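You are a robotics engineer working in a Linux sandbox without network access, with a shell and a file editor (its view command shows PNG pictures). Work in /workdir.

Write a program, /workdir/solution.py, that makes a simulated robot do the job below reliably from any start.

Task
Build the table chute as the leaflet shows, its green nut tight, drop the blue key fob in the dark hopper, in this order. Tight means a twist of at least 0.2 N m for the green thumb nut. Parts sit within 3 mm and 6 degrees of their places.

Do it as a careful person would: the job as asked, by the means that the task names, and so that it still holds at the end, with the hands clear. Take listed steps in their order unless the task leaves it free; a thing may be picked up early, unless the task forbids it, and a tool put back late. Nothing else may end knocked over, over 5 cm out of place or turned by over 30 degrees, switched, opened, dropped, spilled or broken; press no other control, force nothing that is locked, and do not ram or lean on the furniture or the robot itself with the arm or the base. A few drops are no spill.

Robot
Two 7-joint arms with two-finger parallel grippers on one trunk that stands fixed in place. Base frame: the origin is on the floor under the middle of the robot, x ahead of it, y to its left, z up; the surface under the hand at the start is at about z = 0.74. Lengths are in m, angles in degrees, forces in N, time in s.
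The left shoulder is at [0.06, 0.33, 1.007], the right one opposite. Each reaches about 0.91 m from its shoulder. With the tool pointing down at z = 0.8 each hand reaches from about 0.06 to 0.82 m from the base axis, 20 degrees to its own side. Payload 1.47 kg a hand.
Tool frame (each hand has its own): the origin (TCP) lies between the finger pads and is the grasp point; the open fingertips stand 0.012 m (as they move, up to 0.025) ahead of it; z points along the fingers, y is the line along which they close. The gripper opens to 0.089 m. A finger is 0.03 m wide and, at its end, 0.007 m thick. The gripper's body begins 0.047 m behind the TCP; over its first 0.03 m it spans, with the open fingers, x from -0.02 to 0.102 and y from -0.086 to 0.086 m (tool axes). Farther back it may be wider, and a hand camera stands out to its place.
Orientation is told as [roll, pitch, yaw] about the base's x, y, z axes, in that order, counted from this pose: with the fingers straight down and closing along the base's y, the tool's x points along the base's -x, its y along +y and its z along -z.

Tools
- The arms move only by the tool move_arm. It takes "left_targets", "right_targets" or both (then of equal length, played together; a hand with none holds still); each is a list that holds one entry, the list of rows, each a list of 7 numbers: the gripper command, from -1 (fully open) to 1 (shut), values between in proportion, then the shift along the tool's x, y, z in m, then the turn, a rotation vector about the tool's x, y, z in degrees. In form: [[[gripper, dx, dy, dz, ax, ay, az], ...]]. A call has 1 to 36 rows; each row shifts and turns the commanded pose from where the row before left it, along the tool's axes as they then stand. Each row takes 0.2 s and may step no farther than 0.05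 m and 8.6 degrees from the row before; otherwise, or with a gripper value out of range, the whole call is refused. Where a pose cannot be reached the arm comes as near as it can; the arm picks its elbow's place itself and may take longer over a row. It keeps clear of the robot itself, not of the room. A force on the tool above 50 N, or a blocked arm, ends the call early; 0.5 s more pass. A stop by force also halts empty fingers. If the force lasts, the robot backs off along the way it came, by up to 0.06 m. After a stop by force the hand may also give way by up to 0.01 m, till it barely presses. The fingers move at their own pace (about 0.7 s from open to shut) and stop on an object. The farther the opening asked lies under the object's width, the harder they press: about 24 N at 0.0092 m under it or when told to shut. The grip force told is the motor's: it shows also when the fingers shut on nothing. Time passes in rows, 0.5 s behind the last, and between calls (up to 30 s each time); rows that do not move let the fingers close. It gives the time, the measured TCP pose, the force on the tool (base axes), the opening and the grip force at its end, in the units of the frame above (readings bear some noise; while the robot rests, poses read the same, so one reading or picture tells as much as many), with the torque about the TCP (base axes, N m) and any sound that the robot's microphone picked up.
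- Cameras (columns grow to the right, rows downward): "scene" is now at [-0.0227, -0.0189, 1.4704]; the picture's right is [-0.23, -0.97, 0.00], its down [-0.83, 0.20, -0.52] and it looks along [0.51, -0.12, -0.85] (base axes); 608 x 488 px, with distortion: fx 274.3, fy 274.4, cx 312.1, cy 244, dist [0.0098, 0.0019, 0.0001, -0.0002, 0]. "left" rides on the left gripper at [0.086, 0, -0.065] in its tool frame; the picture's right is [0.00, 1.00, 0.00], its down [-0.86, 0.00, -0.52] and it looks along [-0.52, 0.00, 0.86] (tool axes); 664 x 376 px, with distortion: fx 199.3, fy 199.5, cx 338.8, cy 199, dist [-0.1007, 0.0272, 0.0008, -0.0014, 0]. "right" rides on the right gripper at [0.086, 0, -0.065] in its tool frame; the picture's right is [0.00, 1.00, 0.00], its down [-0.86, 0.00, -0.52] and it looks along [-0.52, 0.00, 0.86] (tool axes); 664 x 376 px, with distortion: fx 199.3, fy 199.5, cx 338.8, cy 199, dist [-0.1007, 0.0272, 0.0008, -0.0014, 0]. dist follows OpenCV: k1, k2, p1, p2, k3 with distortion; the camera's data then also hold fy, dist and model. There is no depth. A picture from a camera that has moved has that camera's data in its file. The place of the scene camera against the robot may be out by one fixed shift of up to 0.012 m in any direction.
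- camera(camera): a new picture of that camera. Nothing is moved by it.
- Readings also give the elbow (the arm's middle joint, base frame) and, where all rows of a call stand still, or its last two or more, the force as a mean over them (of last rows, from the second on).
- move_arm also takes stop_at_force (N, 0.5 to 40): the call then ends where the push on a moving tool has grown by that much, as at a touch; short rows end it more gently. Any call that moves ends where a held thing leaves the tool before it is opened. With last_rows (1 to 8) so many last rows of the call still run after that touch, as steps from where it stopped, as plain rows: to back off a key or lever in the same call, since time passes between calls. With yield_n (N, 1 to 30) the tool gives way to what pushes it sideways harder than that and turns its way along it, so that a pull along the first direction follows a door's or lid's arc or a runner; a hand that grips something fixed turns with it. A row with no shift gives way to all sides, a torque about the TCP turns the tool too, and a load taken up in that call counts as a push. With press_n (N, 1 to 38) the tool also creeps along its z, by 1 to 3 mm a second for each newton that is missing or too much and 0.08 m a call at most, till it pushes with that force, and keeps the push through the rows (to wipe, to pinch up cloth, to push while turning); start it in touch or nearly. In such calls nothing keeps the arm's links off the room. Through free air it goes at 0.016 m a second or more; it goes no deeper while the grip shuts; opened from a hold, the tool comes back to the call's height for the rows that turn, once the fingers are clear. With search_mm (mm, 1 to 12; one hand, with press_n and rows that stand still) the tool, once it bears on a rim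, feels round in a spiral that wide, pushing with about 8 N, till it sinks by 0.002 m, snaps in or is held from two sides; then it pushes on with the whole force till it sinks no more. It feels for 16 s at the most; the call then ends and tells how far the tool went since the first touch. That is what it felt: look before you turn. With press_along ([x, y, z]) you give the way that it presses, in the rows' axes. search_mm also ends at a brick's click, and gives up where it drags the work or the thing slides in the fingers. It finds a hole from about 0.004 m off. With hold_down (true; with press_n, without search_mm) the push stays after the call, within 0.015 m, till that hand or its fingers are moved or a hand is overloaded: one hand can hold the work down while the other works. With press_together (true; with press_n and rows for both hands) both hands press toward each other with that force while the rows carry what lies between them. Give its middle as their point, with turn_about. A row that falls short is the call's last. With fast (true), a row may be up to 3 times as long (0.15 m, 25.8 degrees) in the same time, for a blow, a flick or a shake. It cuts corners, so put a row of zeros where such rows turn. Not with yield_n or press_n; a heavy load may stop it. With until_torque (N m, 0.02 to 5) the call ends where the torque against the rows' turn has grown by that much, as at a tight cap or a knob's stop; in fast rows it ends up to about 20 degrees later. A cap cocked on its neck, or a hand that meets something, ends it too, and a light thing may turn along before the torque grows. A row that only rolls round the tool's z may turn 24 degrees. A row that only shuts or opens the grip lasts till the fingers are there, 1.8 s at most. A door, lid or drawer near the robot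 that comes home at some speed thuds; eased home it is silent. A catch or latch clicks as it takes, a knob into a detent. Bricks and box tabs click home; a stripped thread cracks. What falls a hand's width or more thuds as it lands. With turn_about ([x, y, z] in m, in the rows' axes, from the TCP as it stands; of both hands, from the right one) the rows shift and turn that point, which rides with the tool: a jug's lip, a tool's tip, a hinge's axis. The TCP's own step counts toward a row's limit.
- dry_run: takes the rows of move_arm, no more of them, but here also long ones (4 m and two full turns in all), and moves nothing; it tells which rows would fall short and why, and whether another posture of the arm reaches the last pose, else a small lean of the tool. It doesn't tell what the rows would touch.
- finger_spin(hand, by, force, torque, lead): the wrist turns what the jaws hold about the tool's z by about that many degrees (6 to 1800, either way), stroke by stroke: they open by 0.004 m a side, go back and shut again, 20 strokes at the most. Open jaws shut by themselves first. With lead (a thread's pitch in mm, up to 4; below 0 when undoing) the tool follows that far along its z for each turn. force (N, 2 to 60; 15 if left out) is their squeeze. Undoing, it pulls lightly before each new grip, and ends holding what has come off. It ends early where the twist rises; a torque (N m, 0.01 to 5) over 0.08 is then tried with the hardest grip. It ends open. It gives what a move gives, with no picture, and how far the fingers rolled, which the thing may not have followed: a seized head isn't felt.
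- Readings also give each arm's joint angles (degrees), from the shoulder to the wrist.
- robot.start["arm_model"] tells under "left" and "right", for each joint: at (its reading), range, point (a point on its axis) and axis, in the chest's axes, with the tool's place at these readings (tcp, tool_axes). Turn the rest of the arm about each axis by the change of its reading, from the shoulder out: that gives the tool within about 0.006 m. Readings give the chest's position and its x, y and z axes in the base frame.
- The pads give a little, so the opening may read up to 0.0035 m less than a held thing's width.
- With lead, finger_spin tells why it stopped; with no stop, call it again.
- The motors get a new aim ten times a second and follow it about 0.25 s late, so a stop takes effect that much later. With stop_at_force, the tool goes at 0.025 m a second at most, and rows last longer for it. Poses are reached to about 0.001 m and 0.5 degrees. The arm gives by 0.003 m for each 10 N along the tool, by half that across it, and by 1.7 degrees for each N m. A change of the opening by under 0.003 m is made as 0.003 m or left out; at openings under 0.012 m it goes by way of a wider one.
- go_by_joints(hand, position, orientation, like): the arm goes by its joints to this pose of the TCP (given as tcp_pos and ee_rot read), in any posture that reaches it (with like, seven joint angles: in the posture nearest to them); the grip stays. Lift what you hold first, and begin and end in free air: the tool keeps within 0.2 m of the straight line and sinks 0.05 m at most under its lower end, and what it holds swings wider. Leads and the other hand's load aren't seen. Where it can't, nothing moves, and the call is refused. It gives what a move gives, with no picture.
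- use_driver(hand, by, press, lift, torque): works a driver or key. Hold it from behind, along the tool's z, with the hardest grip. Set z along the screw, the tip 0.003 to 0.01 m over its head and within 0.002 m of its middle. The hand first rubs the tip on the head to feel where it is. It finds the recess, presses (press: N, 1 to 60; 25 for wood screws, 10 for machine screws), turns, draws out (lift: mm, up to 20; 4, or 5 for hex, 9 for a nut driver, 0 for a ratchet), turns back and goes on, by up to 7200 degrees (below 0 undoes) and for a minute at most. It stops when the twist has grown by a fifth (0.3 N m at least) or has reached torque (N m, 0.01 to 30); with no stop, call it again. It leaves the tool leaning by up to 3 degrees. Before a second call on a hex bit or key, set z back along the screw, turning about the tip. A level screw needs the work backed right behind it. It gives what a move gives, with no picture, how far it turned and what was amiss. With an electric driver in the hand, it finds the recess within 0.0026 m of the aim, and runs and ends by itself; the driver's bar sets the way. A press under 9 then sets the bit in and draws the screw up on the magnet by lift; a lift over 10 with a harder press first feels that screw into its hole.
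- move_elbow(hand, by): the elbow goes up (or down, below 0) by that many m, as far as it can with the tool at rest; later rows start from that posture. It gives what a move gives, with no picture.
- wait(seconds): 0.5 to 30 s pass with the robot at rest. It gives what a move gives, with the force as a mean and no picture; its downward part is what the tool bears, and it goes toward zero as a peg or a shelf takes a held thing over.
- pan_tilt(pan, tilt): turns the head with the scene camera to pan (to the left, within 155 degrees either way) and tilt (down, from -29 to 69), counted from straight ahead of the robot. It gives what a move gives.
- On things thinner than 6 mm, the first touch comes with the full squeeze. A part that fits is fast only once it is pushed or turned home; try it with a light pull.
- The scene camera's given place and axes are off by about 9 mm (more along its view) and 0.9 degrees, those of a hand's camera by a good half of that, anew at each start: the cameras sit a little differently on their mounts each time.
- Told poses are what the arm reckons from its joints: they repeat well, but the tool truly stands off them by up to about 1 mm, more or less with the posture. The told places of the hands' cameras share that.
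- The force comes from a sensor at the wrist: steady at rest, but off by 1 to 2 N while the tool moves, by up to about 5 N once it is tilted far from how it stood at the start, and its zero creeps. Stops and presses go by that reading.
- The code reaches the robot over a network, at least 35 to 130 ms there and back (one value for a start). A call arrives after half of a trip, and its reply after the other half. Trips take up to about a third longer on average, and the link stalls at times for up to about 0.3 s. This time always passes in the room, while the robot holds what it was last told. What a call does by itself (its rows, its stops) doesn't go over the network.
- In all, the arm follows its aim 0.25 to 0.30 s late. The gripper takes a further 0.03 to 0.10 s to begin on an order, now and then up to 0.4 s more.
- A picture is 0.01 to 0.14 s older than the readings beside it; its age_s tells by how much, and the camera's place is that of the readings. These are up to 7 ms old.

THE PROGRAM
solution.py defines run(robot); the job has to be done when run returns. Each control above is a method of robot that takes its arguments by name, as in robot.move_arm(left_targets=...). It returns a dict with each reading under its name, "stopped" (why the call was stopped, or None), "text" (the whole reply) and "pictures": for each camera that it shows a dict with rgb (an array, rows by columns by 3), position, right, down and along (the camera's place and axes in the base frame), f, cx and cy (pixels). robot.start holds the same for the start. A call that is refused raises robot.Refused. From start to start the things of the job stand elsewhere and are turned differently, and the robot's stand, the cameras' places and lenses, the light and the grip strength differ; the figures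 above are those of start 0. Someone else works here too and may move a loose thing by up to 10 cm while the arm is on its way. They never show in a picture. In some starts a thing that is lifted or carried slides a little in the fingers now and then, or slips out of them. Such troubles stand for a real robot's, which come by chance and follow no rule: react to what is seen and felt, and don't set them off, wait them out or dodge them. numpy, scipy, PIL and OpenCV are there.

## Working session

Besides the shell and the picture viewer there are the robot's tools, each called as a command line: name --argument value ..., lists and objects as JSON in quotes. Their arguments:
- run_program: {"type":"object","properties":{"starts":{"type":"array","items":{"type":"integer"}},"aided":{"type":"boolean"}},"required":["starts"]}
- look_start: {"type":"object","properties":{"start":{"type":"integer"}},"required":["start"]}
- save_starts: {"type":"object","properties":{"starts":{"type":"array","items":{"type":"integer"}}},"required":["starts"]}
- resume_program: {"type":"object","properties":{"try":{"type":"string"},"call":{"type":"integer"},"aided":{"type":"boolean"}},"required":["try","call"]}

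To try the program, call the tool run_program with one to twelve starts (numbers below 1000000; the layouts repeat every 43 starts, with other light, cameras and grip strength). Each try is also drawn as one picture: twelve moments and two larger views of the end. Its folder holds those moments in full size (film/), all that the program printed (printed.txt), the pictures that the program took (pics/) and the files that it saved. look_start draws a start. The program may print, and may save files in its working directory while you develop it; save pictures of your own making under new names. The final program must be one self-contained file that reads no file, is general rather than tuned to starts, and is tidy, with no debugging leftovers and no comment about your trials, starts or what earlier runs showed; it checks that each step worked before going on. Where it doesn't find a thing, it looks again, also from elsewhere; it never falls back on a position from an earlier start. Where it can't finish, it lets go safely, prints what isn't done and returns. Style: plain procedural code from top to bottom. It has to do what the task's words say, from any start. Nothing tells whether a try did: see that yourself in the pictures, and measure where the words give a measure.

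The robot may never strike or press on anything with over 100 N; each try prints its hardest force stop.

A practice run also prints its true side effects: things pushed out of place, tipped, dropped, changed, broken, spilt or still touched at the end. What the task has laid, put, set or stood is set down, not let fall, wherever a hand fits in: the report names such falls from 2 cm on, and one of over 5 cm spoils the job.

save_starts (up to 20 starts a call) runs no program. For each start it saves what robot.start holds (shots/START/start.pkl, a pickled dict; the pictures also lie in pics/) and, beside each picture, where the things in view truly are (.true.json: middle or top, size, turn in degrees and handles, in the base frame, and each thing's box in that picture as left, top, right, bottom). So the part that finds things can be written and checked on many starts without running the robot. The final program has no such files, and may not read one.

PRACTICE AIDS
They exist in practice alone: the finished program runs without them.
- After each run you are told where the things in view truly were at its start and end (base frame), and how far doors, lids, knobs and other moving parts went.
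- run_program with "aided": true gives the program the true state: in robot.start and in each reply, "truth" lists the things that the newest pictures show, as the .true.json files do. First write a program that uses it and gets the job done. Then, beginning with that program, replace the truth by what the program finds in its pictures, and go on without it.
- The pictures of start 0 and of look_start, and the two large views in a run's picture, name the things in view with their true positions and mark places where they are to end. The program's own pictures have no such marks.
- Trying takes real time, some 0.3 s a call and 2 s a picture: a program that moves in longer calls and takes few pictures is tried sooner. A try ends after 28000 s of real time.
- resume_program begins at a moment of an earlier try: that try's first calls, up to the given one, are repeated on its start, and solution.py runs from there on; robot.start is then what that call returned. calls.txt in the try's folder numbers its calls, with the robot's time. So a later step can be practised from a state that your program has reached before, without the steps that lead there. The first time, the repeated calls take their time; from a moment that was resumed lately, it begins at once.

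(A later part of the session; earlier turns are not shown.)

run_program --starts '[1020,1021,1022,1023,1024,1025,1026,1027,1028,1029]'

```text
start 1020: the program ran to its end; ended at 829 s after 411 calls; force stops 0; side effects: none; picture: runs/034_start1020/film.png
truly, at the start (base frame, m): short pillar middle [0.372, 0.286, 0.773], turned -57.0 degrees; low slide section middle [0.416, 0.189, 0.774], turned -69.0 degrees; medium pillar middle [0.631, 0.354, 0.797], turned -108.0 degrees; medium slide section middle [0.508, 0.411, 0.777], turned -92.0 degrees; tall pillar middle [0.65, 0.41, 0.818], turned -108.0 degrees; high-walled slide section middle [0.367, 0.359, 0.781], turned -80.0 degrees; dark hopper middle [0.609, -0.222, 0.762], turned -96.0 degrees; green sign middle [0.387, -0.258, 0.763], turned -90.0 degrees; orange dish guard middle [0.475, -0.22, 0.745], turned -95.0 degrees; green thumb nut middle [0.437, -0.342, 0.747], turned 80.0 degrees; blue key fob middle [0.387, -0.115, 0.755], turned -90.0 degrees; dark hopper top [0.581, -0.219, 0.754], turned -96.0 degrees; print board middle [0.387, -0.19, 0.751], turned -90.0 degrees; clear dish middle [0.54, -0.066, 0.772], turned -87.0 degrees
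truly, at the end (base frame, m): low slide section middle [0.541, 0.022, 0.834], turned -90.0 degrees; medium pillar middle [0.54, 0.096, 0.799], turned -90.0 degrees; medium slide section middle [0.54, 0.089, 0.873], turned -90.0 degrees; tall pillar middle [0.54, 0.163, 0.82], turned 90.0 degrees; high-walled slide section middle [0.54, 0.158, 0.92], turned -90.0 degrees; dark hopper middle [0.569, 0.163, 0.984], turned -90.0 degrees; green sign middle [0.492, 0.097, 0.765], turned 90.0 degrees; orange dish guard middle [0.54, -0.146, 0.793], turned 180.0 degrees; green thumb nut middle [0.622, 0.162, 0.983], turned 105.0 degrees; blue key fob middle [0.546, -0.083, 0.756], turned 127.0 degrees; dark hopper top [0.54, 0.163, 0.976], turned -90.0 degrees

start 1021: the program ran to its end; ended at 1124 s after 598 calls; force stops 0; side effects: none; picture: runs/034_start1021/film.png
truly, at the start (base frame, m): short pillar middle [0.634, 0.036, 0.781], turned -112.0 degrees; low slide section middle [0.562, 0.188, 0.774], turned -58.0 degrees; medium pillar middle [0.779, 0.324, 0.797], turned -58.0 degrees; medium slide section middle [0.494, 0.329, 0.777], turned -89.0 degrees; tall pillar middle [0.748, 0.375, 0.818], turned -58.0 degrees; high-walled slide section middle [0.89, 0.151, 0.781], turned -134.0 degrees; dark hopper middle [0.661, -0.362, 0.762], turned -80.0 degrees; green sign middle [0.509, -0.343, 0.763], turned -88.0 degrees; orange dish guard middle [0.498, 0.047, 0.745], turned 152.0 degrees; green thumb nut middle [0.62, -0.515, 0.747], turned 4.0 degrees; blue key fob middle [0.505, -0.2, 0.755], turned -88.0 degrees; dark hopper top [0.633, -0.367, 0.754], turned -80.0 degrees; print board middle [0.507, -0.275, 0.751],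 turned -88.0 degrees
truly, at the end (base frame, m): short pillar middle [0.64, -0.071, 0.781], turned 0.0 degrees; low slide section middle [0.641, -0.078, 0.834], turned -90.0 degrees; medium pillar middle [0.64, -0.004, 0.799], turned 90.0 degrees; medium slide section middle [0.641, -0.01, 0.873], turned -90.0 degrees; tall pillar middle [0.64, 0.063, 0.82], turned 90.0 degrees; high-walled slide section middle [0.64, 0.058, 0.92], turned -90.0 degrees; dark hopper middle [0.669, 0.063, 0.984], turned -90.0 degrees; green sign middle [0.592, -0.003, 0.765], turned 90.0 degrees; orange dish guard middle [0.64, -0.246, 0.793], turned -180.0 degrees; green thumb nut middle [0.722, 0.062, 0.983], turned 151.0 degrees; blue key fob middle [0.633, -0.188, 0.756], turned -94.0 degrees; dark hopper top [0.64, 0.063, 0.976], turned -90.0 degrees

start 1022: the program ran to its end; ended at 832 s after 392 calls; force stops 0; side effects: none; picture: runs/034_start1022/film.png
truly, at the start (base frame, m): short pillar middle [0.397, 0.012, 0.773], turned -97.0 degrees; low slide section middle [0.59, 0.166, 0.774], turned -117.0 degrees; medium pillar middle [0.614, 0.33, 0.797], turned -80.0 degrees; medium slide section middle [0.366, 0.255, 0.777], turned -82.0 degrees; tall pillar middle [0.604, 0.39, 0.818], turned -80.0 degrees; high-walled slide section middle [0.329, -0.06, 0.781], turned -56.0 degrees; dark hopper middle [0.493, -0.366, 0.762], turned -61.0 degrees; green sign middle [0.349, -0.321, 0.763], turned -85.0 degrees; orange dish guard middle [0.434, -0.52, 0.745], turned -42.0 degrees; green thumb nut middle [0.604, -0.365, 0.747], turned -88.0 degrees; blue key fob middle [0.337, -0.178, 0.755], turned -85.0 degrees; dark hopper top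 [0.468, -0.38, 0.754], turned -61.0 degrees; print board middle [0.343, -0.253, 0.751], turned -85.0 degrees; clear dish middle [0.49, -0.166, 0.772], turned -90.0 degrees
truly, at the end (base frame, m): low slide section middle [0.49, -0.078, 0.834], turned -90.0 degrees; medium pillar middle [0.49, -0.004, 0.799], turned -90.0 degrees; medium slide section middle [0.49, -0.011, 0.873], turned -90.0 degrees; tall pillar middle [0.49, 0.063, 0.82], turned -180.0 degrees; high-walled slide section middle [0.49, 0.058, 0.92], turned -90.0 degrees; dark hopper middle [0.518, 0.062, 0.984], turned -90.0 degrees; green sign middle [0.442, -0.003, 0.765], turned 90.0 degrees; orange dish guard middle [0.49, -0.244, 0.793], turned -180.0 degrees; green thumb nut middle [0.572, 0.062, 0.983], turned 9.0 degrees; blue key fob middle [0.475, -0.209, 0.756], turned -142.0 degrees; dark hopper top [0.49, 0.062, 0.976], turned -90.0 degrees

start 1023: the program ran to its end; ended at 897 s after 424 calls; force stops 0; side effects: none; picture: runs/034_start1023/film.png
truly, at the start (base frame, m): short pillar middle [0.344, 0.214, 0.773], turned -31.0 degrees; low slide section middle [0.436, 0.249, 0.774], turned -105.0 degrees; medium pillar middle [0.642, 0.383, 0.797], turned -114.0 degrees; medium slide section middle [0.328, 0.337, 0.777], turned -60.0 degrees; tall pillar middle [0.667, 0.438, 0.818], turned -114.0 degrees; high-walled slide section middle [0.62, 0.181, 0.781], turned 21.0 degrees; dark hopper middle [0.489, -0.244, 0.762], turned 89.0 degrees; green sign middle [0.35, -0.358, 0.763], turned -80.0 degrees; orange dish guard middle [0.459, -0.381, 0.745], turned -26.0 degrees; green thumb nut middle [0.537, -0.471, 0.747], turned 89.0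 degrees; blue key fob middle [0.325, -0.217, 0.755], turned -80.0 degrees; dark hopper top [0.517, -0.245, 0.754], turned 89.0 degrees; clear dish middle [0.361, 0.076, 0.769], turned 77.0 degrees; print board middle [0.338, -0.291, 0.751], turned -80.0 degrees
truly, at the end (base frame, m): low slide section middle [0.49, -0.028, 0.834], turned -90.0 degrees; medium pillar middle [0.49, 0.046, 0.799], turned 0.0 degrees; medium slide section middle [0.49, 0.039, 0.873], turned -90.0 degrees; tall pillar middle [0.49, 0.113, 0.82], turned 180.0 degrees; high-walled slide section middle [0.49, 0.108, 0.92], turned -90.0 degrees; dark hopper middle [0.519, 0.112, 0.984], turned -90.0 degrees; green sign middle [0.442, 0.047, 0.765], turned 90.0 degrees; orange dish guard middle [0.49, -0.196, 0.793], turned -179.0 degrees; green thumb nut middle [0.572, 0.112, 0.983], turned 168.0 degrees; blue key fob middle [0.465, 0.007, 0.751], turned 63.0 degrees; dark hopper top [0.49, 0.112, 0.976], turned -90.0 degrees

start 1024: the program ran to its end; ended at 935 s after 503 calls; force stops 0; side effects: none; picture: runs/034_start1024/film.png
truly, at the start (base frame, m): short pillar middle [0.712, 0.185, 0.773], turned -127.0 degrees; low slide section middle [0.532, 0.222, 0.774], turned -58.0 degrees; medium pillar middle [0.599, 0.41, 0.797], turned -81.0 degrees; medium slide section middle [0.466, 0.387, 0.777], turned -96.0 degrees; tall pillar middle [0.59, 0.469, 0.818], turned -81.0 degrees; high-walled slide section middle [0.383, -0.048, 0.781], turned -145.0 degrees; dark hopper middle [0.564, -0.291, 0.762], turned 163.0 degrees; green sign middle [0.401, -0.391, 0.763], turned -85.0 degrees; orange dish guard middle [0.444, -0.342, 0.756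], turned 106.0 degrees; green thumb nut middle [0.487, -0.444, 0.747], turned 144.0 degrees; blue key fob middle [0.387, -0.248, 0.755], turned -85.0 degrees; dark hopper top [0.572, -0.264, 0.754], turned 163.0 degrees; clear dish middle [0.54, -0.116, 0.772], turned -90.0 degrees; print board middle [0.394, -0.323, 0.751], turned -85.0 degrees
truly, at the end (base frame, m): low slide section middle [0.541, -0.028, 0.834], turned -90.0 degrees; medium pillar middle [0.54, 0.046, 0.799], turned -90.0 degrees; medium slide section middle [0.54, 0.039, 0.873], turned -90.0 degrees; tall pillar middle [0.54, 0.113, 0.82], turned 90.0 degrees; high-walled slide section middle [0.54, 0.108, 0.92], turned -90.0 degrees; dark hopper middle [0.569, 0.112, 0.984], turned -90.0 degrees; green sign middle [0.492, 0.046, 0.765], turned 90.0 degrees; orange dish guard middle [0.54, -0.194, 0.793], turned 180.0 degrees; green thumb nut middle [0.622, 0.112, 0.983], turned -4.0 degrees; blue key fob middle [0.564, -0.078, 0.756], turned 149.0 degrees; dark hopper top [0.54, 0.113, 0.976], turned -90.0 degrees

start 1025: the program ran to its end; ended at 1050 s after 569 calls; force stops 0; side effects: none; picture: runs/034_start1025/film.png
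truly, at the start (base frame, m): short pillar middle [0.76, 0.286, 0.773], turned -117.0 degrees; low slide section middle [0.468, 0.135, 0.774], turned -57.0 degrees; medium pillar middle [0.629, 0.299, 0.797], turned -90.0 degrees; medium slide section middle [0.477, 0.274, 0.777], turned -97.0 degrees; tall pillar middle [0.629, 0.359, 0.818], turned -90.0 degrees; high-walled slide section middle [0.664, 0.097, 0.781], turned -3.0 degrees; dark hopper middle [0.648, -0.408, 0.762], turned -74.0 degrees; green sign middle [0.501, -0.501, 0.763], turned -64.0 degrees; orange dish guard middle [0.441, -0.048, 0.745], turned 81.0 degrees; green thumb nut middle [0.723, -0.172, 0.747], turned 53.0 degrees; blue key fob middle [0.438, -0.373, 0.755], turned -64.0 degrees; dark hopper top [0.621, -0.415, 0.754], turned -74.0 degrees; clear dish middle [0.59, -0.216, 0.772], turned -90.0 degrees
truly, at the end (base frame, m): low slide section middle [0.591, -0.128, 0.834], turned -90.0 degrees; medium pillar middle [0.59, -0.054, 0.799], turned -90.0 degrees; medium slide section middle [0.59, -0.061, 0.873], turned -90.0 degrees; tall pillar middle [0.59, 0.013, 0.82], turned -180.0 degrees; high-walled slide section middle [0.59, 0.008, 0.92], turned -90.0 degrees; dark hopper middle [0.619, 0.012, 0.984], turned -90.0 degrees; green sign middle [0.542, -0.054, 0.765], turned 90.0 degrees; orange dish guard middle [0.59, -0.294, 0.793], turned -180.0 degrees; green thumb nut middle [0.672, 0.012, 0.983], turned 56.0 degrees; blue key fob middle [0.567, -0.253, 0.756], turned -63.0 degrees; dark hopper top [0.59, 0.012, 0.976], turned -90.0 degrees; print board middle [0.471, -0.44, 0.751], turned -64.0 degrees

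start 1026: the program ran to its end; ended at 1039 s after 497 calls; force stops 0; side effects: none; picture: runs/034_start1026/film.png
truly, at the start (base frame, m): short pillar middle [0.703, 0.124, 0.773], turned -69.0 degrees; low slide section middle [0.388, 0.1, 0.774], turned -57.0 degrees; medium pillar middle [0.632, 0.313, 0.797], turned -129.0 degrees; medium slide section middle [0.499, 0.337, 0.777], turned -70.0 degrees; tall pillar middle [0.67, 0.36, 0.818], turned -129.0 degrees; high-walled slide section middle [0.398, 0.284, 0.781], turned 34.0 degrees; dark hopper middle [0.536, -0.345, 0.762], turned -118.0 degrees; green sign middle [0.367, -0.276, 0.763], turned -94.0 degrees; orange dish guard middle [0.384, 0.002, 0.745], turned 99.0 degrees; green thumb nut middle [0.65, -0.169, 0.747], turned -68.0 degrees; blue key fob middle [0.378, -0.133, 0.755], turned -94.0 degrees; dark hopper top [0.511, -0.332, 0.754], turned -118.0 degrees; print board middle [0.372, -0.208, 0.751], turned -94.0 degrees; clear dish middle [0.54, -0.166, 0.772], turned -90.0 degrees
truly, at the end (base frame, m): short pillar middle [0.54, -0.071, 0.781], turned 0.0 degrees; low slide section middle [0.54, -0.078, 0.834], turned -90.0 degrees; medium pillar middle [0.54, -0.004, 0.799], turned -90.0 degrees; medium slide section middle [0.541, -0.011, 0.873], turned -90.0 degrees; tall pillar middle [0.54, 0.063, 0.82], turned -90.0 degrees; high-walled slide section middle [0.54, 0.058, 0.92], turned -90.0 degrees; dark hopper middle [0.569, 0.062, 0.984], turned -90.0 degrees; green sign middle [0.492, -0.004, 0.765], turned 90.0 degrees; orange dish guard middle [0.54, -0.246, 0.793], turned 180.0 degrees; green thumb nut middle [0.622, 0.062, 0.983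], turned -9.0 degrees; blue key fob middle [0.529, -0.198, 0.762], turned -79.0 degrees; dark hopper top [0.54, 0.062, 0.976], turned -90.0 degrees

start 1027: the program ran to its end; ended at 1185 s after 616 calls; force stops 0; side effects: none; picture: runs/034_start1027/film.png
truly, at the start (base frame, m): short pillar middle [0.486, 0.228, 0.773], turned -128.0 degrees; low slide section middle [0.546, 0.272, 0.774], turned -93.0 degrees; medium pillar middle [0.766, 0.346, 0.797], turned -102.0 degrees; medium slide section middle [0.659, 0.311, 0.777], turned -74.0 degrees; tall pillar middle [0.778, 0.405, 0.818], turned -102.0 degrees; high-walled slide section middle [0.435, 0.086, 0.781], turned -149.0 degrees; dark hopper middle [0.599, -0.334, 0.762], turned 97.0 degrees; green sign middle [0.444, -0.3, 0.763], turned -86.0 degrees; orange dish guard middle [0.635, 0.034, 0.753], turned 145.0 degrees; green thumb nut middle [0.757, -0.32, 0.747], turned 68.0 degrees; blue key fob middle [0.435, -0.158, 0.755], turned -86.0 degrees; dark hopper top [0.627, -0.331, 0.754], turned 97.0 degrees; print board middle [0.44, -0.232, 0.751], turned -86.0 degrees
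truly, at the end (base frame, m): low slide section middle [0.59, -0.028, 0.834], turned -90.0 degrees; medium pillar middle [0.59, 0.046, 0.799], turned -180.0 degrees; medium slide section middle [0.59, 0.04, 0.873], turned -90.0 degrees; tall pillar middle [0.59, 0.113, 0.82], turned -90.0 degrees; high-walled slide section middle [0.59, 0.108, 0.92], turned -90.0 degrees; dark hopper middle [0.619, 0.112, 0.984], turned -90.0 degrees; green sign middle [0.542, 0.046, 0.765], turned 90.0 degrees; orange dish guard middle [0.59, -0.194, 0.793], turned -180.0 degrees; green thumb nut middle [0.672, 0.112, 0.983], turned 88.0 degrees; blue key fob middle [0.547, -0.106, 0.762], turned 36.0 degrees; dark hopper top [0.59, 0.112, 0.976], turned -90.0 degrees

start 1028: the program ran to its end; ended at 802 s after 396 calls; force stops 0; side effects: none; picture: runs/034_start1028/film.png
truly, at the start (base frame, m): short pillar middle [0.611, 0.0, 0.773], turned -174.0 degrees; low slide section middle [0.431, 0.174, 0.774], turned -82.0 degrees; medium pillar middle [0.591, 0.309, 0.797], turned -59.0 degrees; medium slide section middle [0.404, 0.299, 0.777], turned -62.0 degrees; tall pillar middle [0.561, 0.36, 0.818], turned -59.0 degrees; high-walled slide section middle [0.358, 0.077, 0.781], turned -41.0 degrees; dark hopper middle [0.562, -0.468, 0.762], turned 37.0 degrees; green sign middle [0.312, -0.353, 0.763], turned -89.0 degrees; orange dish guard middle [0.415, -0.439, 0.745], turned 4.0 degrees; green thumb nut middle [0.51, -0.323, 0.747], turned -168.0 degrees; blue key fob middle [0.308, -0.21, 0.755], turned -89.0 degrees; dark hopper top [0.579, -0.49, 0.754], turned 37.0 degrees
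truly, at the end (base frame, m): low slide section middle [0.49, -0.078, 0.834], turned -90.0 degrees; medium pillar middle [0.49, -0.004, 0.799], turned -90.0 degrees; medium slide section middle [0.49, -0.011, 0.873], turned -90.0 degrees; tall pillar middle [0.49, 0.063, 0.82], turned 0.0 degrees; high-walled slide section middle [0.49, 0.058, 0.92], turned -90.0 degrees; dark hopper middle [0.518, 0.062, 0.984], turned -90.0 degrees; green sign middle [0.442, -0.004, 0.765], turned 90.0 degrees; orange dish guard middle [0.49, -0.246, 0.793], turned -180.0 degrees; green thumb nut middle [0.572, 0.062, 0.983], turned -95.0 degrees; blue key fob middle [0.487, -0.186, 0.756], turned -99.0 degrees; dark hopper top [0.49, 0.062, 0.976], turned -90.0 degrees

start 1029: the program ran to its end; ended at 969 s after 525 calls; force stops 0; side effects: none; picture: runs/034_start1029/film.png
truly, at the start (base frame, m): short pillar middle [0.638, 0.445, 0.773], turned 74.0 degrees; low slide section middle [0.604, 0.238, 0.774], turned -54.0 degrees; medium pillar middle [0.745, 0.359, 0.797], turned -94.0 degrees; medium slide section middle [0.558, 0.383, 0.777], turned -61.0 degrees; tall pillar middle [0.749, 0.419, 0.818], turned -94.0 degrees; high-walled slide section middle [0.44, 0.244, 0.781], turned 172.0 degrees; dark hopper middle [0.703, -0.354, 0.762], turned -128.0 degrees; green sign middle [0.433, -0.363, 0.763], turned -88.0 degrees; orange dish guard middle [0.509, -0.338, 0.745], turned 157.0 degrees; green thumb nut middle [0.56, -0.422, 0.747], turned -65.0 degrees; blue key fob middle [0.429, -0.22, 0.755], turned -88.0 degrees; dark hopper top [0.68, -0.337, 0.754], turned -128.0 degrees; print board middle [0.431, -0.295, 0.751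], turned -88.0 degrees; clear dish middle [0.59, -0.116, 0.772], turned -90.0 degrees
truly, at the end (base frame, m): short pillar middle [0.59, -0.021, 0.781], turned -90.0 degrees; low slide section middle [0.591, -0.028, 0.834], turned -90.0 degrees; medium pillar middle [0.59, 0.046, 0.799], turned -90.0 degrees; medium slide section middle [0.59, 0.04, 0.873], turned -90.0 degrees; tall pillar middle [0.59, 0.113, 0.82], turned -180.0 degrees; high-walled slide section middle [0.59, 0.108, 0.92], turned -90.0 degrees; dark hopper middle [0.619, 0.113, 0.984], turned -90.0 degrees; green sign middle [0.542, 0.047, 0.765], turned 90.0 degrees; orange dish guard middle [0.59, -0.196, 0.793], turned 180.0 degrees; green thumb nut middle [0.672, 0.112, 0.983], turned 104.0 degrees; blue key fob middle [0.569, -0.138, 0.756], turned -143.0 degrees; dark hopper top [0.59, 0.113, 0.976], turned -90.0 degrees
```

```bash
cd /workdir && N=14 python3 dev/sum.py 034 130; tail -n 3 runs/034*/printed.txt | grep -v "^$" | head -40
```

```text
034_start1020 calls 411 t 828.8 aim 0.7 0.6 2.2 1.4 2.2 2.3 0.6 1.1 0.5 nut True M?

034_start1021 calls 598 t 1124.0 aim 0.8 1.0 1.3 1.6 1.6 1.2 0.4 0.4 0.1 nut True M?
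  52 = follow False sup 0.40
  52 = take lost
  66 = search_near True true [0 0 0] tilt None err [634.4 35.8 781. ] tilt 0 cpu25
  116 = sits_home False sup 0.28
  196 .move_arm l 2 {stop_at_force: 6} [639.8 -6.9 928.6] F [-0.2 -0.1 0.5] w55.9 row 2: touch
  199 = has_slid True
  201 = has_slid True held[-0.7 0.3 22.5 -0. -0.2 -0. ] cpu2
  201 = goal_for_held <medium section left c0.1 w56 tilt 0/0 cam 180/90 open 76/76>
  213 = next_move <high section left c16.5 w68 tilt 50/50 cam -44/90 open 88/88> TABLE [466.4 214.4 740. ] cpu10
  232 = has_slid True
  234 = has_slid True held[ 0.5 0.5 2.8 -0. -1.9 0. ] cpu2
  234 = goal_for_held <high section left c2.7 w68 tilt 52/52 cam 90/90 open 88/88> TABLE [466.4 214.4 740. ]
  242 = put again cpu5
  259 = has_slid True cpu1
  ...
  261 = has_slid True held[ 0.6 -0. 4. 0. 3.4 -0. ] cpu3
  261 = goal_for_held <high section left c0.1 w56 tilt 3/3 cam -0/-90 open 76/76>
  491 = next_move <guard right c10.8 w58 tilt 2/0 cam 62/90 open 78/78> TABLE [449.7 -51.6 742.8] cpu47
  512 = put again
034_start1022 calls 392 t 831.8 aim 0.7 0.8 2.1 1.9 2.2 2.5 1.2 5.9 1.5 nut True M?

034_start1023 calls 424 t 897.4 aim 0.3 1.3 2.4 1.7 2.8 2.1 1.7 1.9 0.2 nut True M?
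  354 = next_move <SHOVE dish right c0.1 tilt 0 by [-26.4 9.4 0. ]> cpu98
  354 shove <SHOVE dish right c0.1 tilt 0 by [-26.4 9.4 0. ]>
034_start1024 calls 503 t 934.8 aim 0.2 0.2 2.4 1.7 2.1 1.5 0.9 3.2 1.1 nut True M?
  129 = follow False sup 0.11
  129 = take lost
  144 = search_near True true [0 0 0] tilt None err [618.4 217.8 774.1] tilt 0 cpu4
  162 = has_slid True
  164 = has_slid True held[-0.2 0.7 1.5 -0. -2.8 0. ] cpu2
  164 = goal_for_held <low section left c0.1 w56 tilt 3/3 cam -180/90 open 76/76>
  219 .move_arm l 9 {stop_at_force: 5} [540.5 108.1 954.9] F [ 0.2 -0.3 1.3] w56.0 row 9: touch
  432 = has_slid True
  434 = has_slid True held[ 1.1 -0.1 2.6 0. -0.4 -0. ] cpu1
  434 = goal_for_held <guard right c1.7 w58 tilt 40/40 cam -90/-90 open 78/78>
034_start1025 calls 569 t 1050.3 aim 0.6 1.1 1.1 1.8 2.0 2.9 0.6 0.7 0.9 nut True M?
  158 .go_by_joints l dt1.2 dq82 off72 [509.9 235.8 943.8] F [-0.8 -3.8 0.8] w0.0 stopped: the held thing left the tool {heard: thud
  166 = search_near True true [0 0 0] tilt None err [564. 254.1 770.8] tilt 85 cpu6
  166 = next_move <medium section left c12.8 w65 tilt 25/60 cam -4/90 open 85/85> TABLE [414.5 123.4 740. ] cpu9
  181 = has_slid True
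  183 = has_slid True held[-0.6 0.1 1.6 -0. -2.8 0. ] cpu2
  183 = goal_for_held <medium section left c3.8 w65 tilt 63/63 cam 90/90 open 85/85> TABLE [414.5 123.4 740. ]
  191 = put again cpu4
  233 = has_slid True cpu1
  235 = has_slid True held[-0.2 0.8 7.2 0. 4.6 0. ] cpu2
  235 = goal_for_held <high section left c0.3 w56 tilt 15/15 cam 0/-90 open 76/76>
  460 = next_move <guard left c10.7 w58 tilt 2/0 cam 171/-90 open 78/78> TABLE [399.7 -62.6 742.8] cpu50
  484 = put again
034_start1026 calls 497 t 1038.7 aim 0.3 0.1 1.8 1.6 2.0 2.1 1.3 0.4 1.6 nut True M?
  165 = has_slid True cpu1
  167 = has_slid True held[ 0.2 0.1 4.1 -0. -3.1 -0. ] cpu2
  167 = goal_for_held <medium section left c0.1 w56 tilt 3/3 cam 180/90 open 76/76>
  216 = has_slid True
  218 = has_slid True held[-2.2 0.1 3.6 0. 2. -0. ] cpu2
  218 = goal_for_held <hopper right c0.3 w32 tilt 8/8 cam 90/-0 open 52/52> TABLE [ 505.8 -465.8 740. ]
  228 = put again cpu5
  387 = next_move <guard left c11.1 w58 tilt 2/0 cam -170/-90 open 78/78> TABLE [366. -12.7 742.8] cpu51
  411 = put again
034_start1027 calls 616 t 1184.5 aim 1.6 1.0 2.7 1.6 2.0 1.9 0.7 2.3 1.0 nut True M?
  73 = next_move <guard left c13.1 w58 tilt 6/10 cam -125/0 open 65/78> TABLE [474.9 223.1 742.8] cpu12
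  95 = put again cpu1
  108 .go_by_joints l dt1.6 dq40 off4 [ 583.8 83.1 1094.3] F [-0.5 -0.2 0.2] w0.0 stopped: the held thing left the tool {heard: thud
  124 = search_near True true [0 0 0] tilt None err [708.8 -35.9 755.8] tilt 86 cpu32
  124 = next_move <medium pillar left c15.0 w20 tilt 16/70 cam 18/-0 open 27/40> TABLE [413.5 383.1 740. ] cpu16
  147 = put again cpu1
  186 !REFUSED go_by_joints it found no way there; nothing moved 187 190 191 194
  225 = has_slid True
  227 = has_slid True held[-0.1 -0.2 1.3 0. -2. 0. ] cpu2
  227 = goal_for_held <low section left c0.1 w56 tilt 2/2 cam -180/90 open 76/76>
  255 = has_slid True cpu1
  257 = has_slid True held[-0.4 -0.4 2.1 -0. -3.5 0. ] cpu2
  257 = goal_for_held <medium section left c0.1 w56 tilt 4/4 cam -180/90 open 76/76>
  279 .move_arm l 5 [ 409.7 100.7 1003.3] F [-0.2 -0.7 -0.1] w0.0 row 5: the held thing left the tool
  ...
  279 .move_arm l 5 [ 409.7 100.7 1003.3] F [-0.2 -0.7 -0.1] w0.0 row 5: the held thing left the tool
  289 = search_near True true [0 0 0] tilt None err [404.9 118.2 781.4] tilt 0 cpu24
  542 = has_slid True
  544 = goal_for_held <guard right c2.5 w58 tilt 50/50 cam 90/90 open 78/78>
034_start1028 calls 396 t 801.5 aim 0.4 1.2 2.3 2.4 2.8 1.9 0.8 0.8 0.6 nut True M?

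034_start1029 calls 525 t 968.5 aim 0.7 0.7 2.0 1.5 1.6 2.2 1.1 4.3 0.6 nut True M?
  198 = follow False sup 0.41
  198 = take lost
  208 = search_near True true [0 0 0] tilt None err [ 703.1 -353.3 762. ] tilt 0 cpu30
  250 = has_slid True
  252 = has_slid True held[-1.2 -0.1 3.9 0. 4.6 0. ]
  252 = goal_for_held <nut right c4.1 w27 tilt 25/25 cam -135/60 open 47/47>
==> runs/034_start1020/printed.txt <==
==> runs/034_start1021/printed.txt <==
==> runs/034_start1022/printed.txt <==
==> runs/034_start1023/printed.txt <==
==> runs/034_start1024/printed.txt <==
==> runs/034_start1025/printed.txt <==
==> runs/034_start1026/printed.txt <==
==> runs/034_start1027/printed.txt <==
==> runs/034_start1028/printed.txt <==
==> runs/034_start1029/printed.txt <==
```

```bash
cd /workdir && awk '$1>=176 && $1<=200' runs/034_start1027/dev.txt | grep -v "\.look" | cut -c1-170; echo; awk '/put  <guard/{p=1} /take  <sign/{p=0} p' runs/034_start1022/dev.txt | cut -c1-230;  awk '/put  <guard/{p=1} /take  <sign/{p=0} p' runs/034_start1029/dev.txt | cut -c1-230 | tail -15
```

```text
 176  389.7    .move_arm l 2   [762.4 407.6 997.7] F [ 0.4 -0.8  0.4]  w40.0   
 177  390.9    .move_arm l 2 {'stop_at_force': 6}  [762.  407.3 957.9] F [ 0.  -0.5  0.2]  w40.0   
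 178  393.3    = follow True  tall pillar[ 0.6 -0.5 -0.  -0.   0.   1.5] sup 0.90 
 179  393.3    .move_arm l 3 {'stop_at_force': 5}  [769.6 405.7 917.7] F [ 0.5 -0.8  0.2]  w40.0   
 180  395.8    = follow True  tall pillar[ 0.5 -0.2  0.  -0.   0.  -1. ] sup 0.87 
 181  395.8    .move_arm l 3 {'stop_at_force': 5}  [777.  404.5 878.6] F [ 0.  -0.2  0.1]  w40.0   
 182  398.4    .move_arm l 1   [777.  404.5 878.6] F [ 0.  -0.1  0. ]  w20.0   
 183  399.6    .move_arm l 2 {'stop_at_force': 15}  [776.6 404.2 918.5] F [-0.2 -0.5 -0.6]  w20.0   
 184  402.0    .move_arm l 1   [776.6 404.  918.4] F [-0.3 -0.5 -0.5]  w20.0   
 184  402.8  = take held  
 184  402.8  put  <tall pillar left c0.7 w20 tilt 10/10 cam -90/-180 open 40/40>
 185  402.8    .move_arm l 5   [ 748.3  401.5 1066.6] F [ 0.3 -0.9 -0.3]  w20.0   
 186  406.2    !REFUSED go_by_joints it found no way there; nothing moved
 187  406.2    !REFUSED go_by_joints it found no way there; nothing moved
 188  406.2    .go_by_joints l   dt2.4 dq78 off2 [ 725.2  316.  1104.6] F [-0.2 -0.7 -0.9]  w20.0   
 189  408.6    .go_by_joints l   dt2.3 dq79 off4 [ 689.8  238.2 1144.8] F [ 0.1 -0.5 -0.5]  w20.0   
 190  410.9    !REFUSED go_by_joints it found no way there; nothing moved
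 191  410.9    !REFUSED go_by_joints it found no way there; nothing moved
 192  410.9    .go_by_joints l   dt1.8 dq39 off2 [ 668.4  202.1 1166.2] F [ 0.1 -0.6 -0.4]  w20.0   
 193  412.7    .go_by_joints l   dt1.7 dq40 off4 [ 643.5  169.3 1187.8] F [-0.2 -0.3 -0.4]  w20.0   
 194  414.4    !REFUSED go_by_joints it found no way there; nothing moved
 195  414.4    .go_by_joints l   dt1.6 dq40 off4 [ 616.7  139.3 1209.7] F [ 0.2 -0.7 -0.9]  w20.0   
 196  416.0    .go_by_joints l   dt1.6 dq41 off0 [ 588.1  112.  1230.2] F [-0.1 -0.2 -0.5]  w20.0   
 197  417.6    .move_arm l 8   [588.7 112.9 951. ] F [ 0.1 -0.7 -0.4]  w20.0   
 198  419.9    .move_arm l 2 {'stop_at_force': 6}  [588.2 112.5 910.7] F [ 0.2 -0.7 -0.5]  w20.0   
 199  422.3    .move_arm l 1   [588.2 112.5 910.9] F [ 0.  -0.8 -0.5]  w20.0   
 200  423.1    = has_slid False  held[ 0.2 -0.1 -0.   0.   0.  -0. ] 
 200  423.1    = plate_offset [-0.2 -0.1  0. ] y0  

 317  672.1  put  <guard right c5.3 w58 tilt 40/40 cam -90/-90 open 78/78>
 318  672.1    .go_by_joints r   dt5.2 dq197 off5 [ 491.6 -269.5  926.5] F [ 0.3  0.4 -1. ]  w58.0   
 319  677.3    .move_arm r 2   [ 491.9 -269.8  886.6] F [ 0.2  0.4 -1.2]  w58.0   
 320  678.3    .move_arm r 2 {'stop_at_force': 6}  [ 491.8 -269.8  846.7] F [ 0.1  0.1 -1. ]  w58.0   
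 321  680.8    .move_arm r 1   [ 491.7 -269.8  846.6] F [-0.1  0.3 -0.9]  w58.0   
 322  681.6    .look right 
 322  681.6    = has_slid False  held[-0.  -0.3  0.   0.   0.  -0. ] 
 322  681.6    = plate_offset [ 0.3 -1.1 -0. ] y-0  
 323  681.6      .move_arm r 2 {'stop_at_force': 4}  [ 491.6 -271.1  841. ] F [ 0.   0.3 -0.9]  w58.0   
 324  683.4      .move_arm r 11 {'stop_at_force': 4}  [ 491.7 -271.2  832.5] F [-0.4 -0.2 -0.8]  w58.0 row 5: touch  
 325  684.9      .move_arm r 5 {'press_n': 7}  [ 491.2 -271.7  829.7] F [-2.1 -1.1 -0.3]  w58.0   
 326  686.6      .move_arm r 5 {'press_n': 12, 'search_mm': 4}  [ 491.2 -265.7  815.6] F [-13.4  -4.3  10.9]  w58.0   {'the right tool went since the first touch': [0.0001, 0.0055, -0.0014]}
 327  705.0      .move_arm r 5 {'press_n': 14}  [ 491.5 -265.4  815.5] F [-15.4  -3.7  13.7]  w58.0   
 327  706.7    = feel_home True seated-aim [-0.2  5.9 -1.1] seated-global [ 0.1  4.8 -1.1] 
 328  706.7    .move_arm r 2   [ 491.5 -264.8  816.1] F [-6.3 -3.3 -4.4]  w58.0   
 329  707.7    .move_arm r 1   [ 491.4 -264.9  816.2] F [-0.2  0.2 -0.7]  w78.1   
 330  709.2    .move_arm r 3 {'stop_at_force': 8}  [ 494.7 -314.8  882.1] F [-0.1  0.5 -1.3]  w78.1   
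 331  713.2    .look right 
 331  713.2    = sits_home True  sup 0.84 
 331  713.2  = put home  cpu1
 331  713.2  = next_move <sign right c4.2 w60 tilt 20/20 cam 5/-180 open 80/80>  cpu7
 457  827.0    = has_slid False  held[ 0.  -0.2  0.   0.   0.   0. ] 
 457  827.0    = plate_offset [ 0.5  0.7 -0. ] y0  
 458  827.0      .move_arm r 2 {'stop_at_force': 4}  [ 590.4 -213.6  846.4] F [-0.2 -0.2  0. ]  w57.9   
 459  828.7      .move_arm r 11 {'stop_at_force': 4}  [ 590.9 -214.4  839.4] F [-0.3 -0.6  0.3]  w57.9 row 4: touch  
 460  830.1      .move_arm r 5 {'press_n': 7}  [ 590.8 -214.6  829.4] F [-0.7 -2.9  0.8]  w57.9   
 461  831.6      .move_arm r 5 {'press_n': 12, 'search_mm': 4}  [ 591.3 -209.7  822.5] F [-5.  -1.5  5.4]  w57.9   {'the right tool went since the first touch': [0.0003, 0.004, -0.0012]}
 462  849.0      .move_arm r 5 {'press_n': 14}  [ 591.3 -209.7  822.4] F [-8.4 -3.2 13.5]  w57.9   
 462  850.6    = feel_home True seated-aim [ 0.3  4.3 -0.5] seated-global [ 0.8  5.  -0.5] 
 463  850.6    .move_arm r 2   [ 591.4 -209.7  822.9] F [-2.3 -1.3 -3.8]  w57.9   
 464  851.6    .move_arm r 1   [ 591.6 -209.8  823.2] F [-0.4 -0.5  0.2]  w78.1   
 465  853.4    .move_arm r 3 {'stop_at_force': 8}  [ 592.9 -261.5  885.9] F [-0.4 -0.4  0.1]  w78.1   
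 466  857.4    .look right 
 466  857.4    = sits_home True  sup 0.85 
 466  857.4  = put home  cpu1
 466  857.4  = next_move <sign right c4.0 w60 tilt 20/20 cam 2/-180 open 80/80>  cpu4
```

```bash
cd /workdir; ls; wc -l src/*.py; cat mk.sh; cat src/a_head.py src/b_solid.py src/c_arm.py
```

```text
data
dev
mk.sh
pics
runs
shots
solution.py
src
start0
view
    75 src/a_head.py
   115 src/b_solid.py
    93 src/c_arm.py
   182 src/d_models.py
   230 src/e_vision.py
    94 src/f_motion.py
   308 src/g_find.py
   471 src/h_plan.py
   165 src/i_route.py
   421 src/j_work.py
  2154 total
#!/bin/sh
cd /workdir && cat src/*.py $1 dev/tail.py > solution.py && python3 -c "import ast;ast.parse(open('solution.py').read())" && wc -l solution.py
"""Builds the table chute from its leaflet, tightens its nut and drops the key fob in its hopper.

Every thing is a small solid model. The hand cameras fit these models to the edges in their
pictures, a planner picks grips that the arms reach without touching anything else, and each
part is felt home and then looked at before the next one is fetched.
"""
import cv2
import numpy as np
from scipy.optimize import linprog
from scipy.spatial import ConvexHull
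from scipy.spatial.transform import Rotation

MM = 0.001
UP = np.array([0.0, 0.0, 1.0])
FINGERS_DOWN = np.diag([-1.0, 1.0, -1.0])
HANDS = ("left", "right")


# ---------------------------------------------------------------- poses (4 x 4 matrices)

def pose_of(place=(0, 0, 0), axes=None):
    pose = np.eye(4)
    pose[:3, 3] = place
    if axes is not None:
        pose[:3, :3] = axes
    return pose


def shift(x=0.0, y=0.0, z=0.0):
    return pose_of((x, y, z))


def turn(axis, degrees):
    c, s = np.cos(np.radians(degrees)), np.sin(np.radians(degrees))
    i, j = {"x": (1, 2), "y": (2, 0), "z": (0, 1)}[axis]
    pose = np.eye(4)
    pose[i, i], pose[i, j], pose[j, i], pose[j, j] = c, -s, s, c
    return pose


def inverse(pose):
    return pose_of(-pose[:3, :3].T @ pose[:3, 3], pose[:3, :3].T)


def carry(pose, points):
    return points @ pose[:3, :3].T + pose[:3, 3]


def raised(pose, height):
    return shift(z=height) @ pose


def from_step(step):
    """The pose for a shift (m) followed by a rotation vector (rad)."""
    return pose_of(step[:3], cv2.Rodrigues(np.array(step[3:6], float))[0])


def to_step(pose):
    return np.r_[pose[:3, 3], Rotation.from_matrix(pose[:3, :3]).as_rotvec()]


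def apart(a, b):
    """Distance (m) and angle (degrees) between two poses."""
    step = to_step(inverse(a) @ b)
    return np.linalg.norm(step[:3]), np.degrees(np.linalg.norm(step[3:]))


def heading(pose):
    return np.degrees(np.arctan2(pose[1, 0], pose[0, 0]))


def unit(vectors):
    return vectors / np.maximum(np.linalg.norm(vectors, axis=-1, keepdims=True), 1e-12)


# ---------------------------------------------------------------- solids: unions of convex pieces

def box(x0, x1, y0, y1, z0, z1):
    return np.array([(x, y, z) for x in (x0, x1) for y in (y0, y1) for z in (z0, z1)], float)


def upright(outline, z0, z1):
    return np.array([(x, y, z) for z in (z0, z1) for x, y in outline], float)


def sideways(profile, y0, y1):
    return np.array([(x, y, z) for y in (y0, y1) for x, z in profile], float)


def circle(radius, count, x=0.0, y=0.0):
    angles = np.arange(count) * 2 * np.pi / count
    return np.c_[x + radius * np.cos(angles), y + radius * np.sin(angles)]


def cut_corners(x0, x1, y0, y1, cut):
    return [(x0 + cut, y0), (x1 - cut, y0), (x1, y0 + cut), (x1, y1 - cut),
            (x1 - cut, y1), (x0 + cut, y1), (x0, y1 - cut), (x0, y0 + cut)]


def walls(x, y, levels):
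    """Four walls round (x, y). A level is (z, inner half x, inner half y, outer half x, outer half y)."""
    corners = [(1, 1), (-1, 1), (-1, -1), (1, -1), (1, 1)]
    return [np.array([(x + sx * level[k], y + sy * level[k + 1], level[0])
                      for sx, sy in corners[side:side + 2] for level in levels for k in (1, 3)])
            for side in range(4)]


def convex_piece(corners):
    """The planes of a convex piece, and its edges as (corner, corner, plane, plane)."""
    hull = ConvexHull(corners)
    planes, face_of = [], []
    for plane in hull.equations:
        same = [k for k, known in enumerate(planes) if plane[:3] @ known[:3] > 0.99995]
        if not same:
            planes.append(plane)
        face_of.append(same[0] if same else len(planes) - 1)
    edges = []
    for k, triangle in enumerate(hull.simplices):
        for corner, other in enumerate(hull.neighbors[k]):
            if other > k and face_of[other] != face_of[k]:
                edges.append((*np.delete(triangle, corner), face_of[k], face_of[other]))
    return np.array(planes), edges


def depth_in(model, points):
    """How far each point lies outside the solid (below 0: inside)."""
    heights = points @ model["planes"][:, :3].T + model["planes"][:, 3]
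    return np.maximum.reduceat(heights, model["first"], axis=1).min(axis=1)


def solid(pieces, spacing=2.0, marks=()):
    """A model from convex pieces (mm), with sample points along the edges that show.

    Marks are further lines on its faces, each as (one end, other end, the face's normal).
    """
    pieces = [piece * MM for piece in pieces]
    hulls = [convex_piece(piece) for piece in pieces]
    corners = np.vstack(pieces)
    middle = (corners.min(axis=0) + corners.max(axis=0)) / 2
    model = {"corners": corners, "middle": middle, "half": corners.max(axis=0) - middle,
             "radius": np.linalg.norm(corners - middle, axis=1).max(),
             "cuts": np.cumsum([len(piece) for piece in pieces[:-1]]),
             "planes": np.vstack([planes for planes, _ in hulls]),
             "first": np.cumsum([0] + [len(planes) for planes, _ in hulls[:-1]])}
    lines = [(piece[a], piece[b], planes[left, :3], planes[right, :3], 0)
             for piece, (planes, edges) in zip(pieces, hulls) for a, b, left, right in edges]
    lines += [(np.array(a) * MM, np.array(b) * MM, normal, normal, 1) for a, b, normal in marks]
    rows = []
    for a, b, left, right, is_mark in lines:
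        count = int(round(np.linalg.norm(b - a) / (spacing * MM)))
        rows += [np.r_[a + (k + 0.5) / count * (b - a), unit(b - a), left, right, is_mark] for k in range(count)]
    points, along, left, right, is_mark = np.split(np.array(rows), [3, 6, 9, 12], axis=1)
    is_mark = is_mark[:, 0] > 0
    shows, seam = np.zeros((2, len(points)), bool)
    for face, other in ((left, right), (right, left)):
        inward = 0.3 * MM * unit(face * np.sum(face * other, axis=1, keepdims=True) - other)
        above = 0.05 * MM * face
        bare = depth_in(model, points + inward + above) > 0
        flush = (depth_in(model, points - inward + above) > 0) & (depth_in(model, points - inward - above) < 0)
        shows |= bare
        seam |= bare & flush
    keep = np.flatnonzero(shows & ~seam | is_mark)
    keep = keep[np.sort(np.unique(np.round(points[keep] / (0.2 * MM)), axis=0, return_index=True)[1])]
    model.update(points=points[keep], along=along[keep], left=left[keep], right=right[keep],
                 sharp=(is_mark | (np.sum(left * right, axis=1) < 0.85))[keep])
    return model


def hidden_by(model, eye, points):
    """Which points the solid hides from the eye; both are given in the solid's frame."""
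    start = model["planes"][:, :3] @ eye + model["planes"][:, 3] + 0.1 * MM
    slope = (points - eye) @ model["planes"][:, :3].T
    slope[np.abs(slope) < 1e-12] = 1e-12
    reach = -start / slope
    enter = np.maximum.reduceat(np.where(slope < 0, reach, 0.0), model["first"], axis=1)
    leave = np.minimum.reduceat(np.where(slope > 0, reach, 1.0), model["first"], axis=1)
    return (enter < leave).any(axis=1)


def edges_seen(model, eye):
    """The edge samples that an eye in the solid's frame sees, and which of them are outlines."""
    sight = unit(eye - model["points"])
    left, right = np.sum(sight * model["left"], axis=1), np.sum(sight * model["right"], axis=1)
    outline = left * right < 0
    crease = (np.minimum(left, right) > 0.12) & model["sharp"]
    index = np.flatnonzero(outline | crease)
    index = index[~hidden_by(model, eye, model["points"][index])]
    return index, outline[index]


# ---------------------------------------------------------------- the arms' geometry

def spins(axis, angles):
    """Rotation matrices about y or z for an array of angles (rad)."""
    c, s = np.cos(angles), np.sin(angles)
    out = np.zeros(np.shape(angles) + (3, 3))
    i, j, k = (2, 0, 1) if axis == "y" else (0, 1, 2)
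    out[..., i, i], out[..., i, j], out[..., j, i], out[..., j, j], out[..., k, k] = c, -s, s, c, 1.0
    return out


def arm_geometry(start, hand):
    """The arm's joints and tool at zero joint angles, counted from its shoulder."""
    told = start["arm_model"][hand]
    moved, points, axes = np.eye(4), [], []
    for angle, point, axis in zip(told["at"], np.array(told["point"]), unit(np.array(told["axis"]))):
        points.append(carry(moved, point))
        axes.append(moved[:3, :3] @ axis)
        moved = moved @ shift(*point) @ from_step(np.r_[0, 0, 0, -np.radians(angle) * axis]) @ shift(*-point)
    in_plane = np.array([1.0, 0.0, 1.0])
    return {"shoulder": points[0] + start["chest position"], "signs": np.sign(np.sum(axes, axis=1)),
            "elbow": (points[3] - points[0]) * in_plane, "forearm": (points[5] - points[3]) * in_plane,
            "reach": (carry(moved, np.array(told["tcp"])) - points[5]) * in_plane,
            "tool": np.round(moved[:3, :3] @ np.array(told["tool_axes"]).T), "range": np.array(told["range"])}


def arm_poses(arm, joints):
    """Tool poses, elbows and wrists for rows of joint angles."""
    a = np.radians(np.atleast_2d(joints)) * arm["signs"]
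    upper = spins("z", a[:, 0]) @ spins("y", a[:, 1]) @ spins("z", a[:, 2])
    fore = upper @ spins("y", a[:, 3])
    palm = fore @ spins("z", a[:, 4]) @ spins("y", a[:, 5])
    elbows = arm["shoulder"] + upper @ arm["elbow"]
    wrists = elbows + fore @ arm["forearm"]
    tools = np.tile(np.eye(4), (len(a), 1, 1))
    tools[:, :3, :3] = palm @ spins("z", a[:, 6]) @ arm["tool"]
    tools[:, :3, 3] = wrists + palm @ arm["reach"]
    return tools, elbows, wrists


def all_postures(arm, tool):
    """Joint angles that reach the tool pose, solved in closed form for each angle of the last joint."""
    last = np.radians(np.arange(-170.0, 171.0, 2.0))
    palm = tool[:3, :3] @ arm["tool"].T @ spins("z", -last)
    wrist = tool[:3, 3] - palm @ arm["reach"] - arm["shoulder"]
    upper, fore = arm["elbow"], arm["forearm"]
    bend = (np.sum(wrist ** 2, axis=1) - upper @ upper - fore @ fore) / (2 * np.linalg.norm(upper) * np.linalg.norm(fore))
    fourth = np.arccos(np.clip(bend, -1, 1)) + np.arctan2(upper[0], upper[2]) - np.arctan2(fore[0], fore[2])
    in_fore = spins("y", -fourth) @ upper + fore
    in_palm = np.einsum("nji,nj->ni", palm, wrist)
    sine = -in_palm[:, 1] / in_fore[:, 0]
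    ok = (np.abs(bend) < 0.985) & (np.abs(sine) < 1)
    last, palm, fourth, in_fore, in_palm, sine = last[ok], palm[ok], fourth[ok], in_fore[ok], in_palm[ok], sine[ok]
    found = []
    for fifth in (np.arcsin(sine), np.pi - np.arcsin(sine)):
        sixth = np.arctan2(in_fore[:, 0] * np.cos(fifth), in_fore[:, 2]) - np.arctan2(in_palm[:, 0], in_palm[:, 2])
        top = palm @ spins("y", -sixth) @ spins("z", -fifth) @ spins("y", -fourth)
        for way in (1, -1):
            found.append(np.c_[np.arctan2(way * top[:, 1, 2], way * top[:, 0, 2]),
                               way * np.arccos(np.clip(top[:, 2, 2], -1, 1)),
                               np.arctan2(way * top[:, 2, 1], -way * top[:, 2, 0]), fourth, fifth, sixth, last])
    joints = (np.degrees(np.vstack(found)) * arm["signs"] + 180) % 360 - 180
    return joints[((joints > arm["range"][:, 0] + 5) & (joints < arm["range"][:, 1] - 5)).all(axis=1)]


def posture_costs(arm, joints):
    """Low for an arm with its elbow up, away from the trunk, the other shoulder, its stops and from full stretch."""
    tools, elbows, wrists = arm_poses(arm, joints)
    camera_and_back = carry(tools[0], np.array([(0.06, 0, -0.1), (0, 0, -0.26)]))
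    to_shoulder = np.linalg.norm(camera_and_back - arm["shoulder"] * (1, -1, 1), axis=1)
    slack = np.minimum(joints - arm["range"][:, 0], arm["range"][:, 1] - joints)
    cost = np.sum(np.maximum(30 - slack, 0) ** 2, axis=1) / 250
    cost += (joints[:, 2] / 60) ** 2 + (joints[:, 4] / 50) ** 2 + (joints[:, 0] / 150) ** 2
    cost += (np.maximum(50 - joints[:, 3], 0) / 12) ** 2 + (np.maximum(10 - joints[:, 5], 0) / 15) ** 2
    cost += (np.maximum(1.12 - elbows[:, 2], 0) / 0.03) ** 2 + (np.maximum(0.9 - wrists[:, 2], 0) / 0.03) ** 2
    cost += (np.maximum(0.22 - np.linalg.norm(elbows[:, :2], axis=1), 0) / 0.02) ** 2
    to_chest = np.linalg.norm(wrists - np.clip(wrists, (0.02, -0.33, 0), (0.02, 0.33, 1.0)), axis=1)
    cost += (np.maximum(0.17 - to_chest, 0) / 0.012) ** 2
    return cost + np.sum((np.maximum((0.27, 0.225) - to_shoulder, 0) / (0.015, 0.025)) ** 2)


def best_posture(arm, tool, near=None):
    """The easiest joint angles for a tool pose and their cost, or (None, inf)."""
    joints = all_postures(arm, tool)
    if not len(joints):
        return None, np.inf
    cost = posture_costs(arm, joints)
    if near is not None:
        cost = cost + np.sum(((joints - near) / 60) ** 2, axis=1)
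    best = np.argmin(cost)
    return (joints[best], cost[best]) if cost[best] < 12 else (None, np.inf)
```

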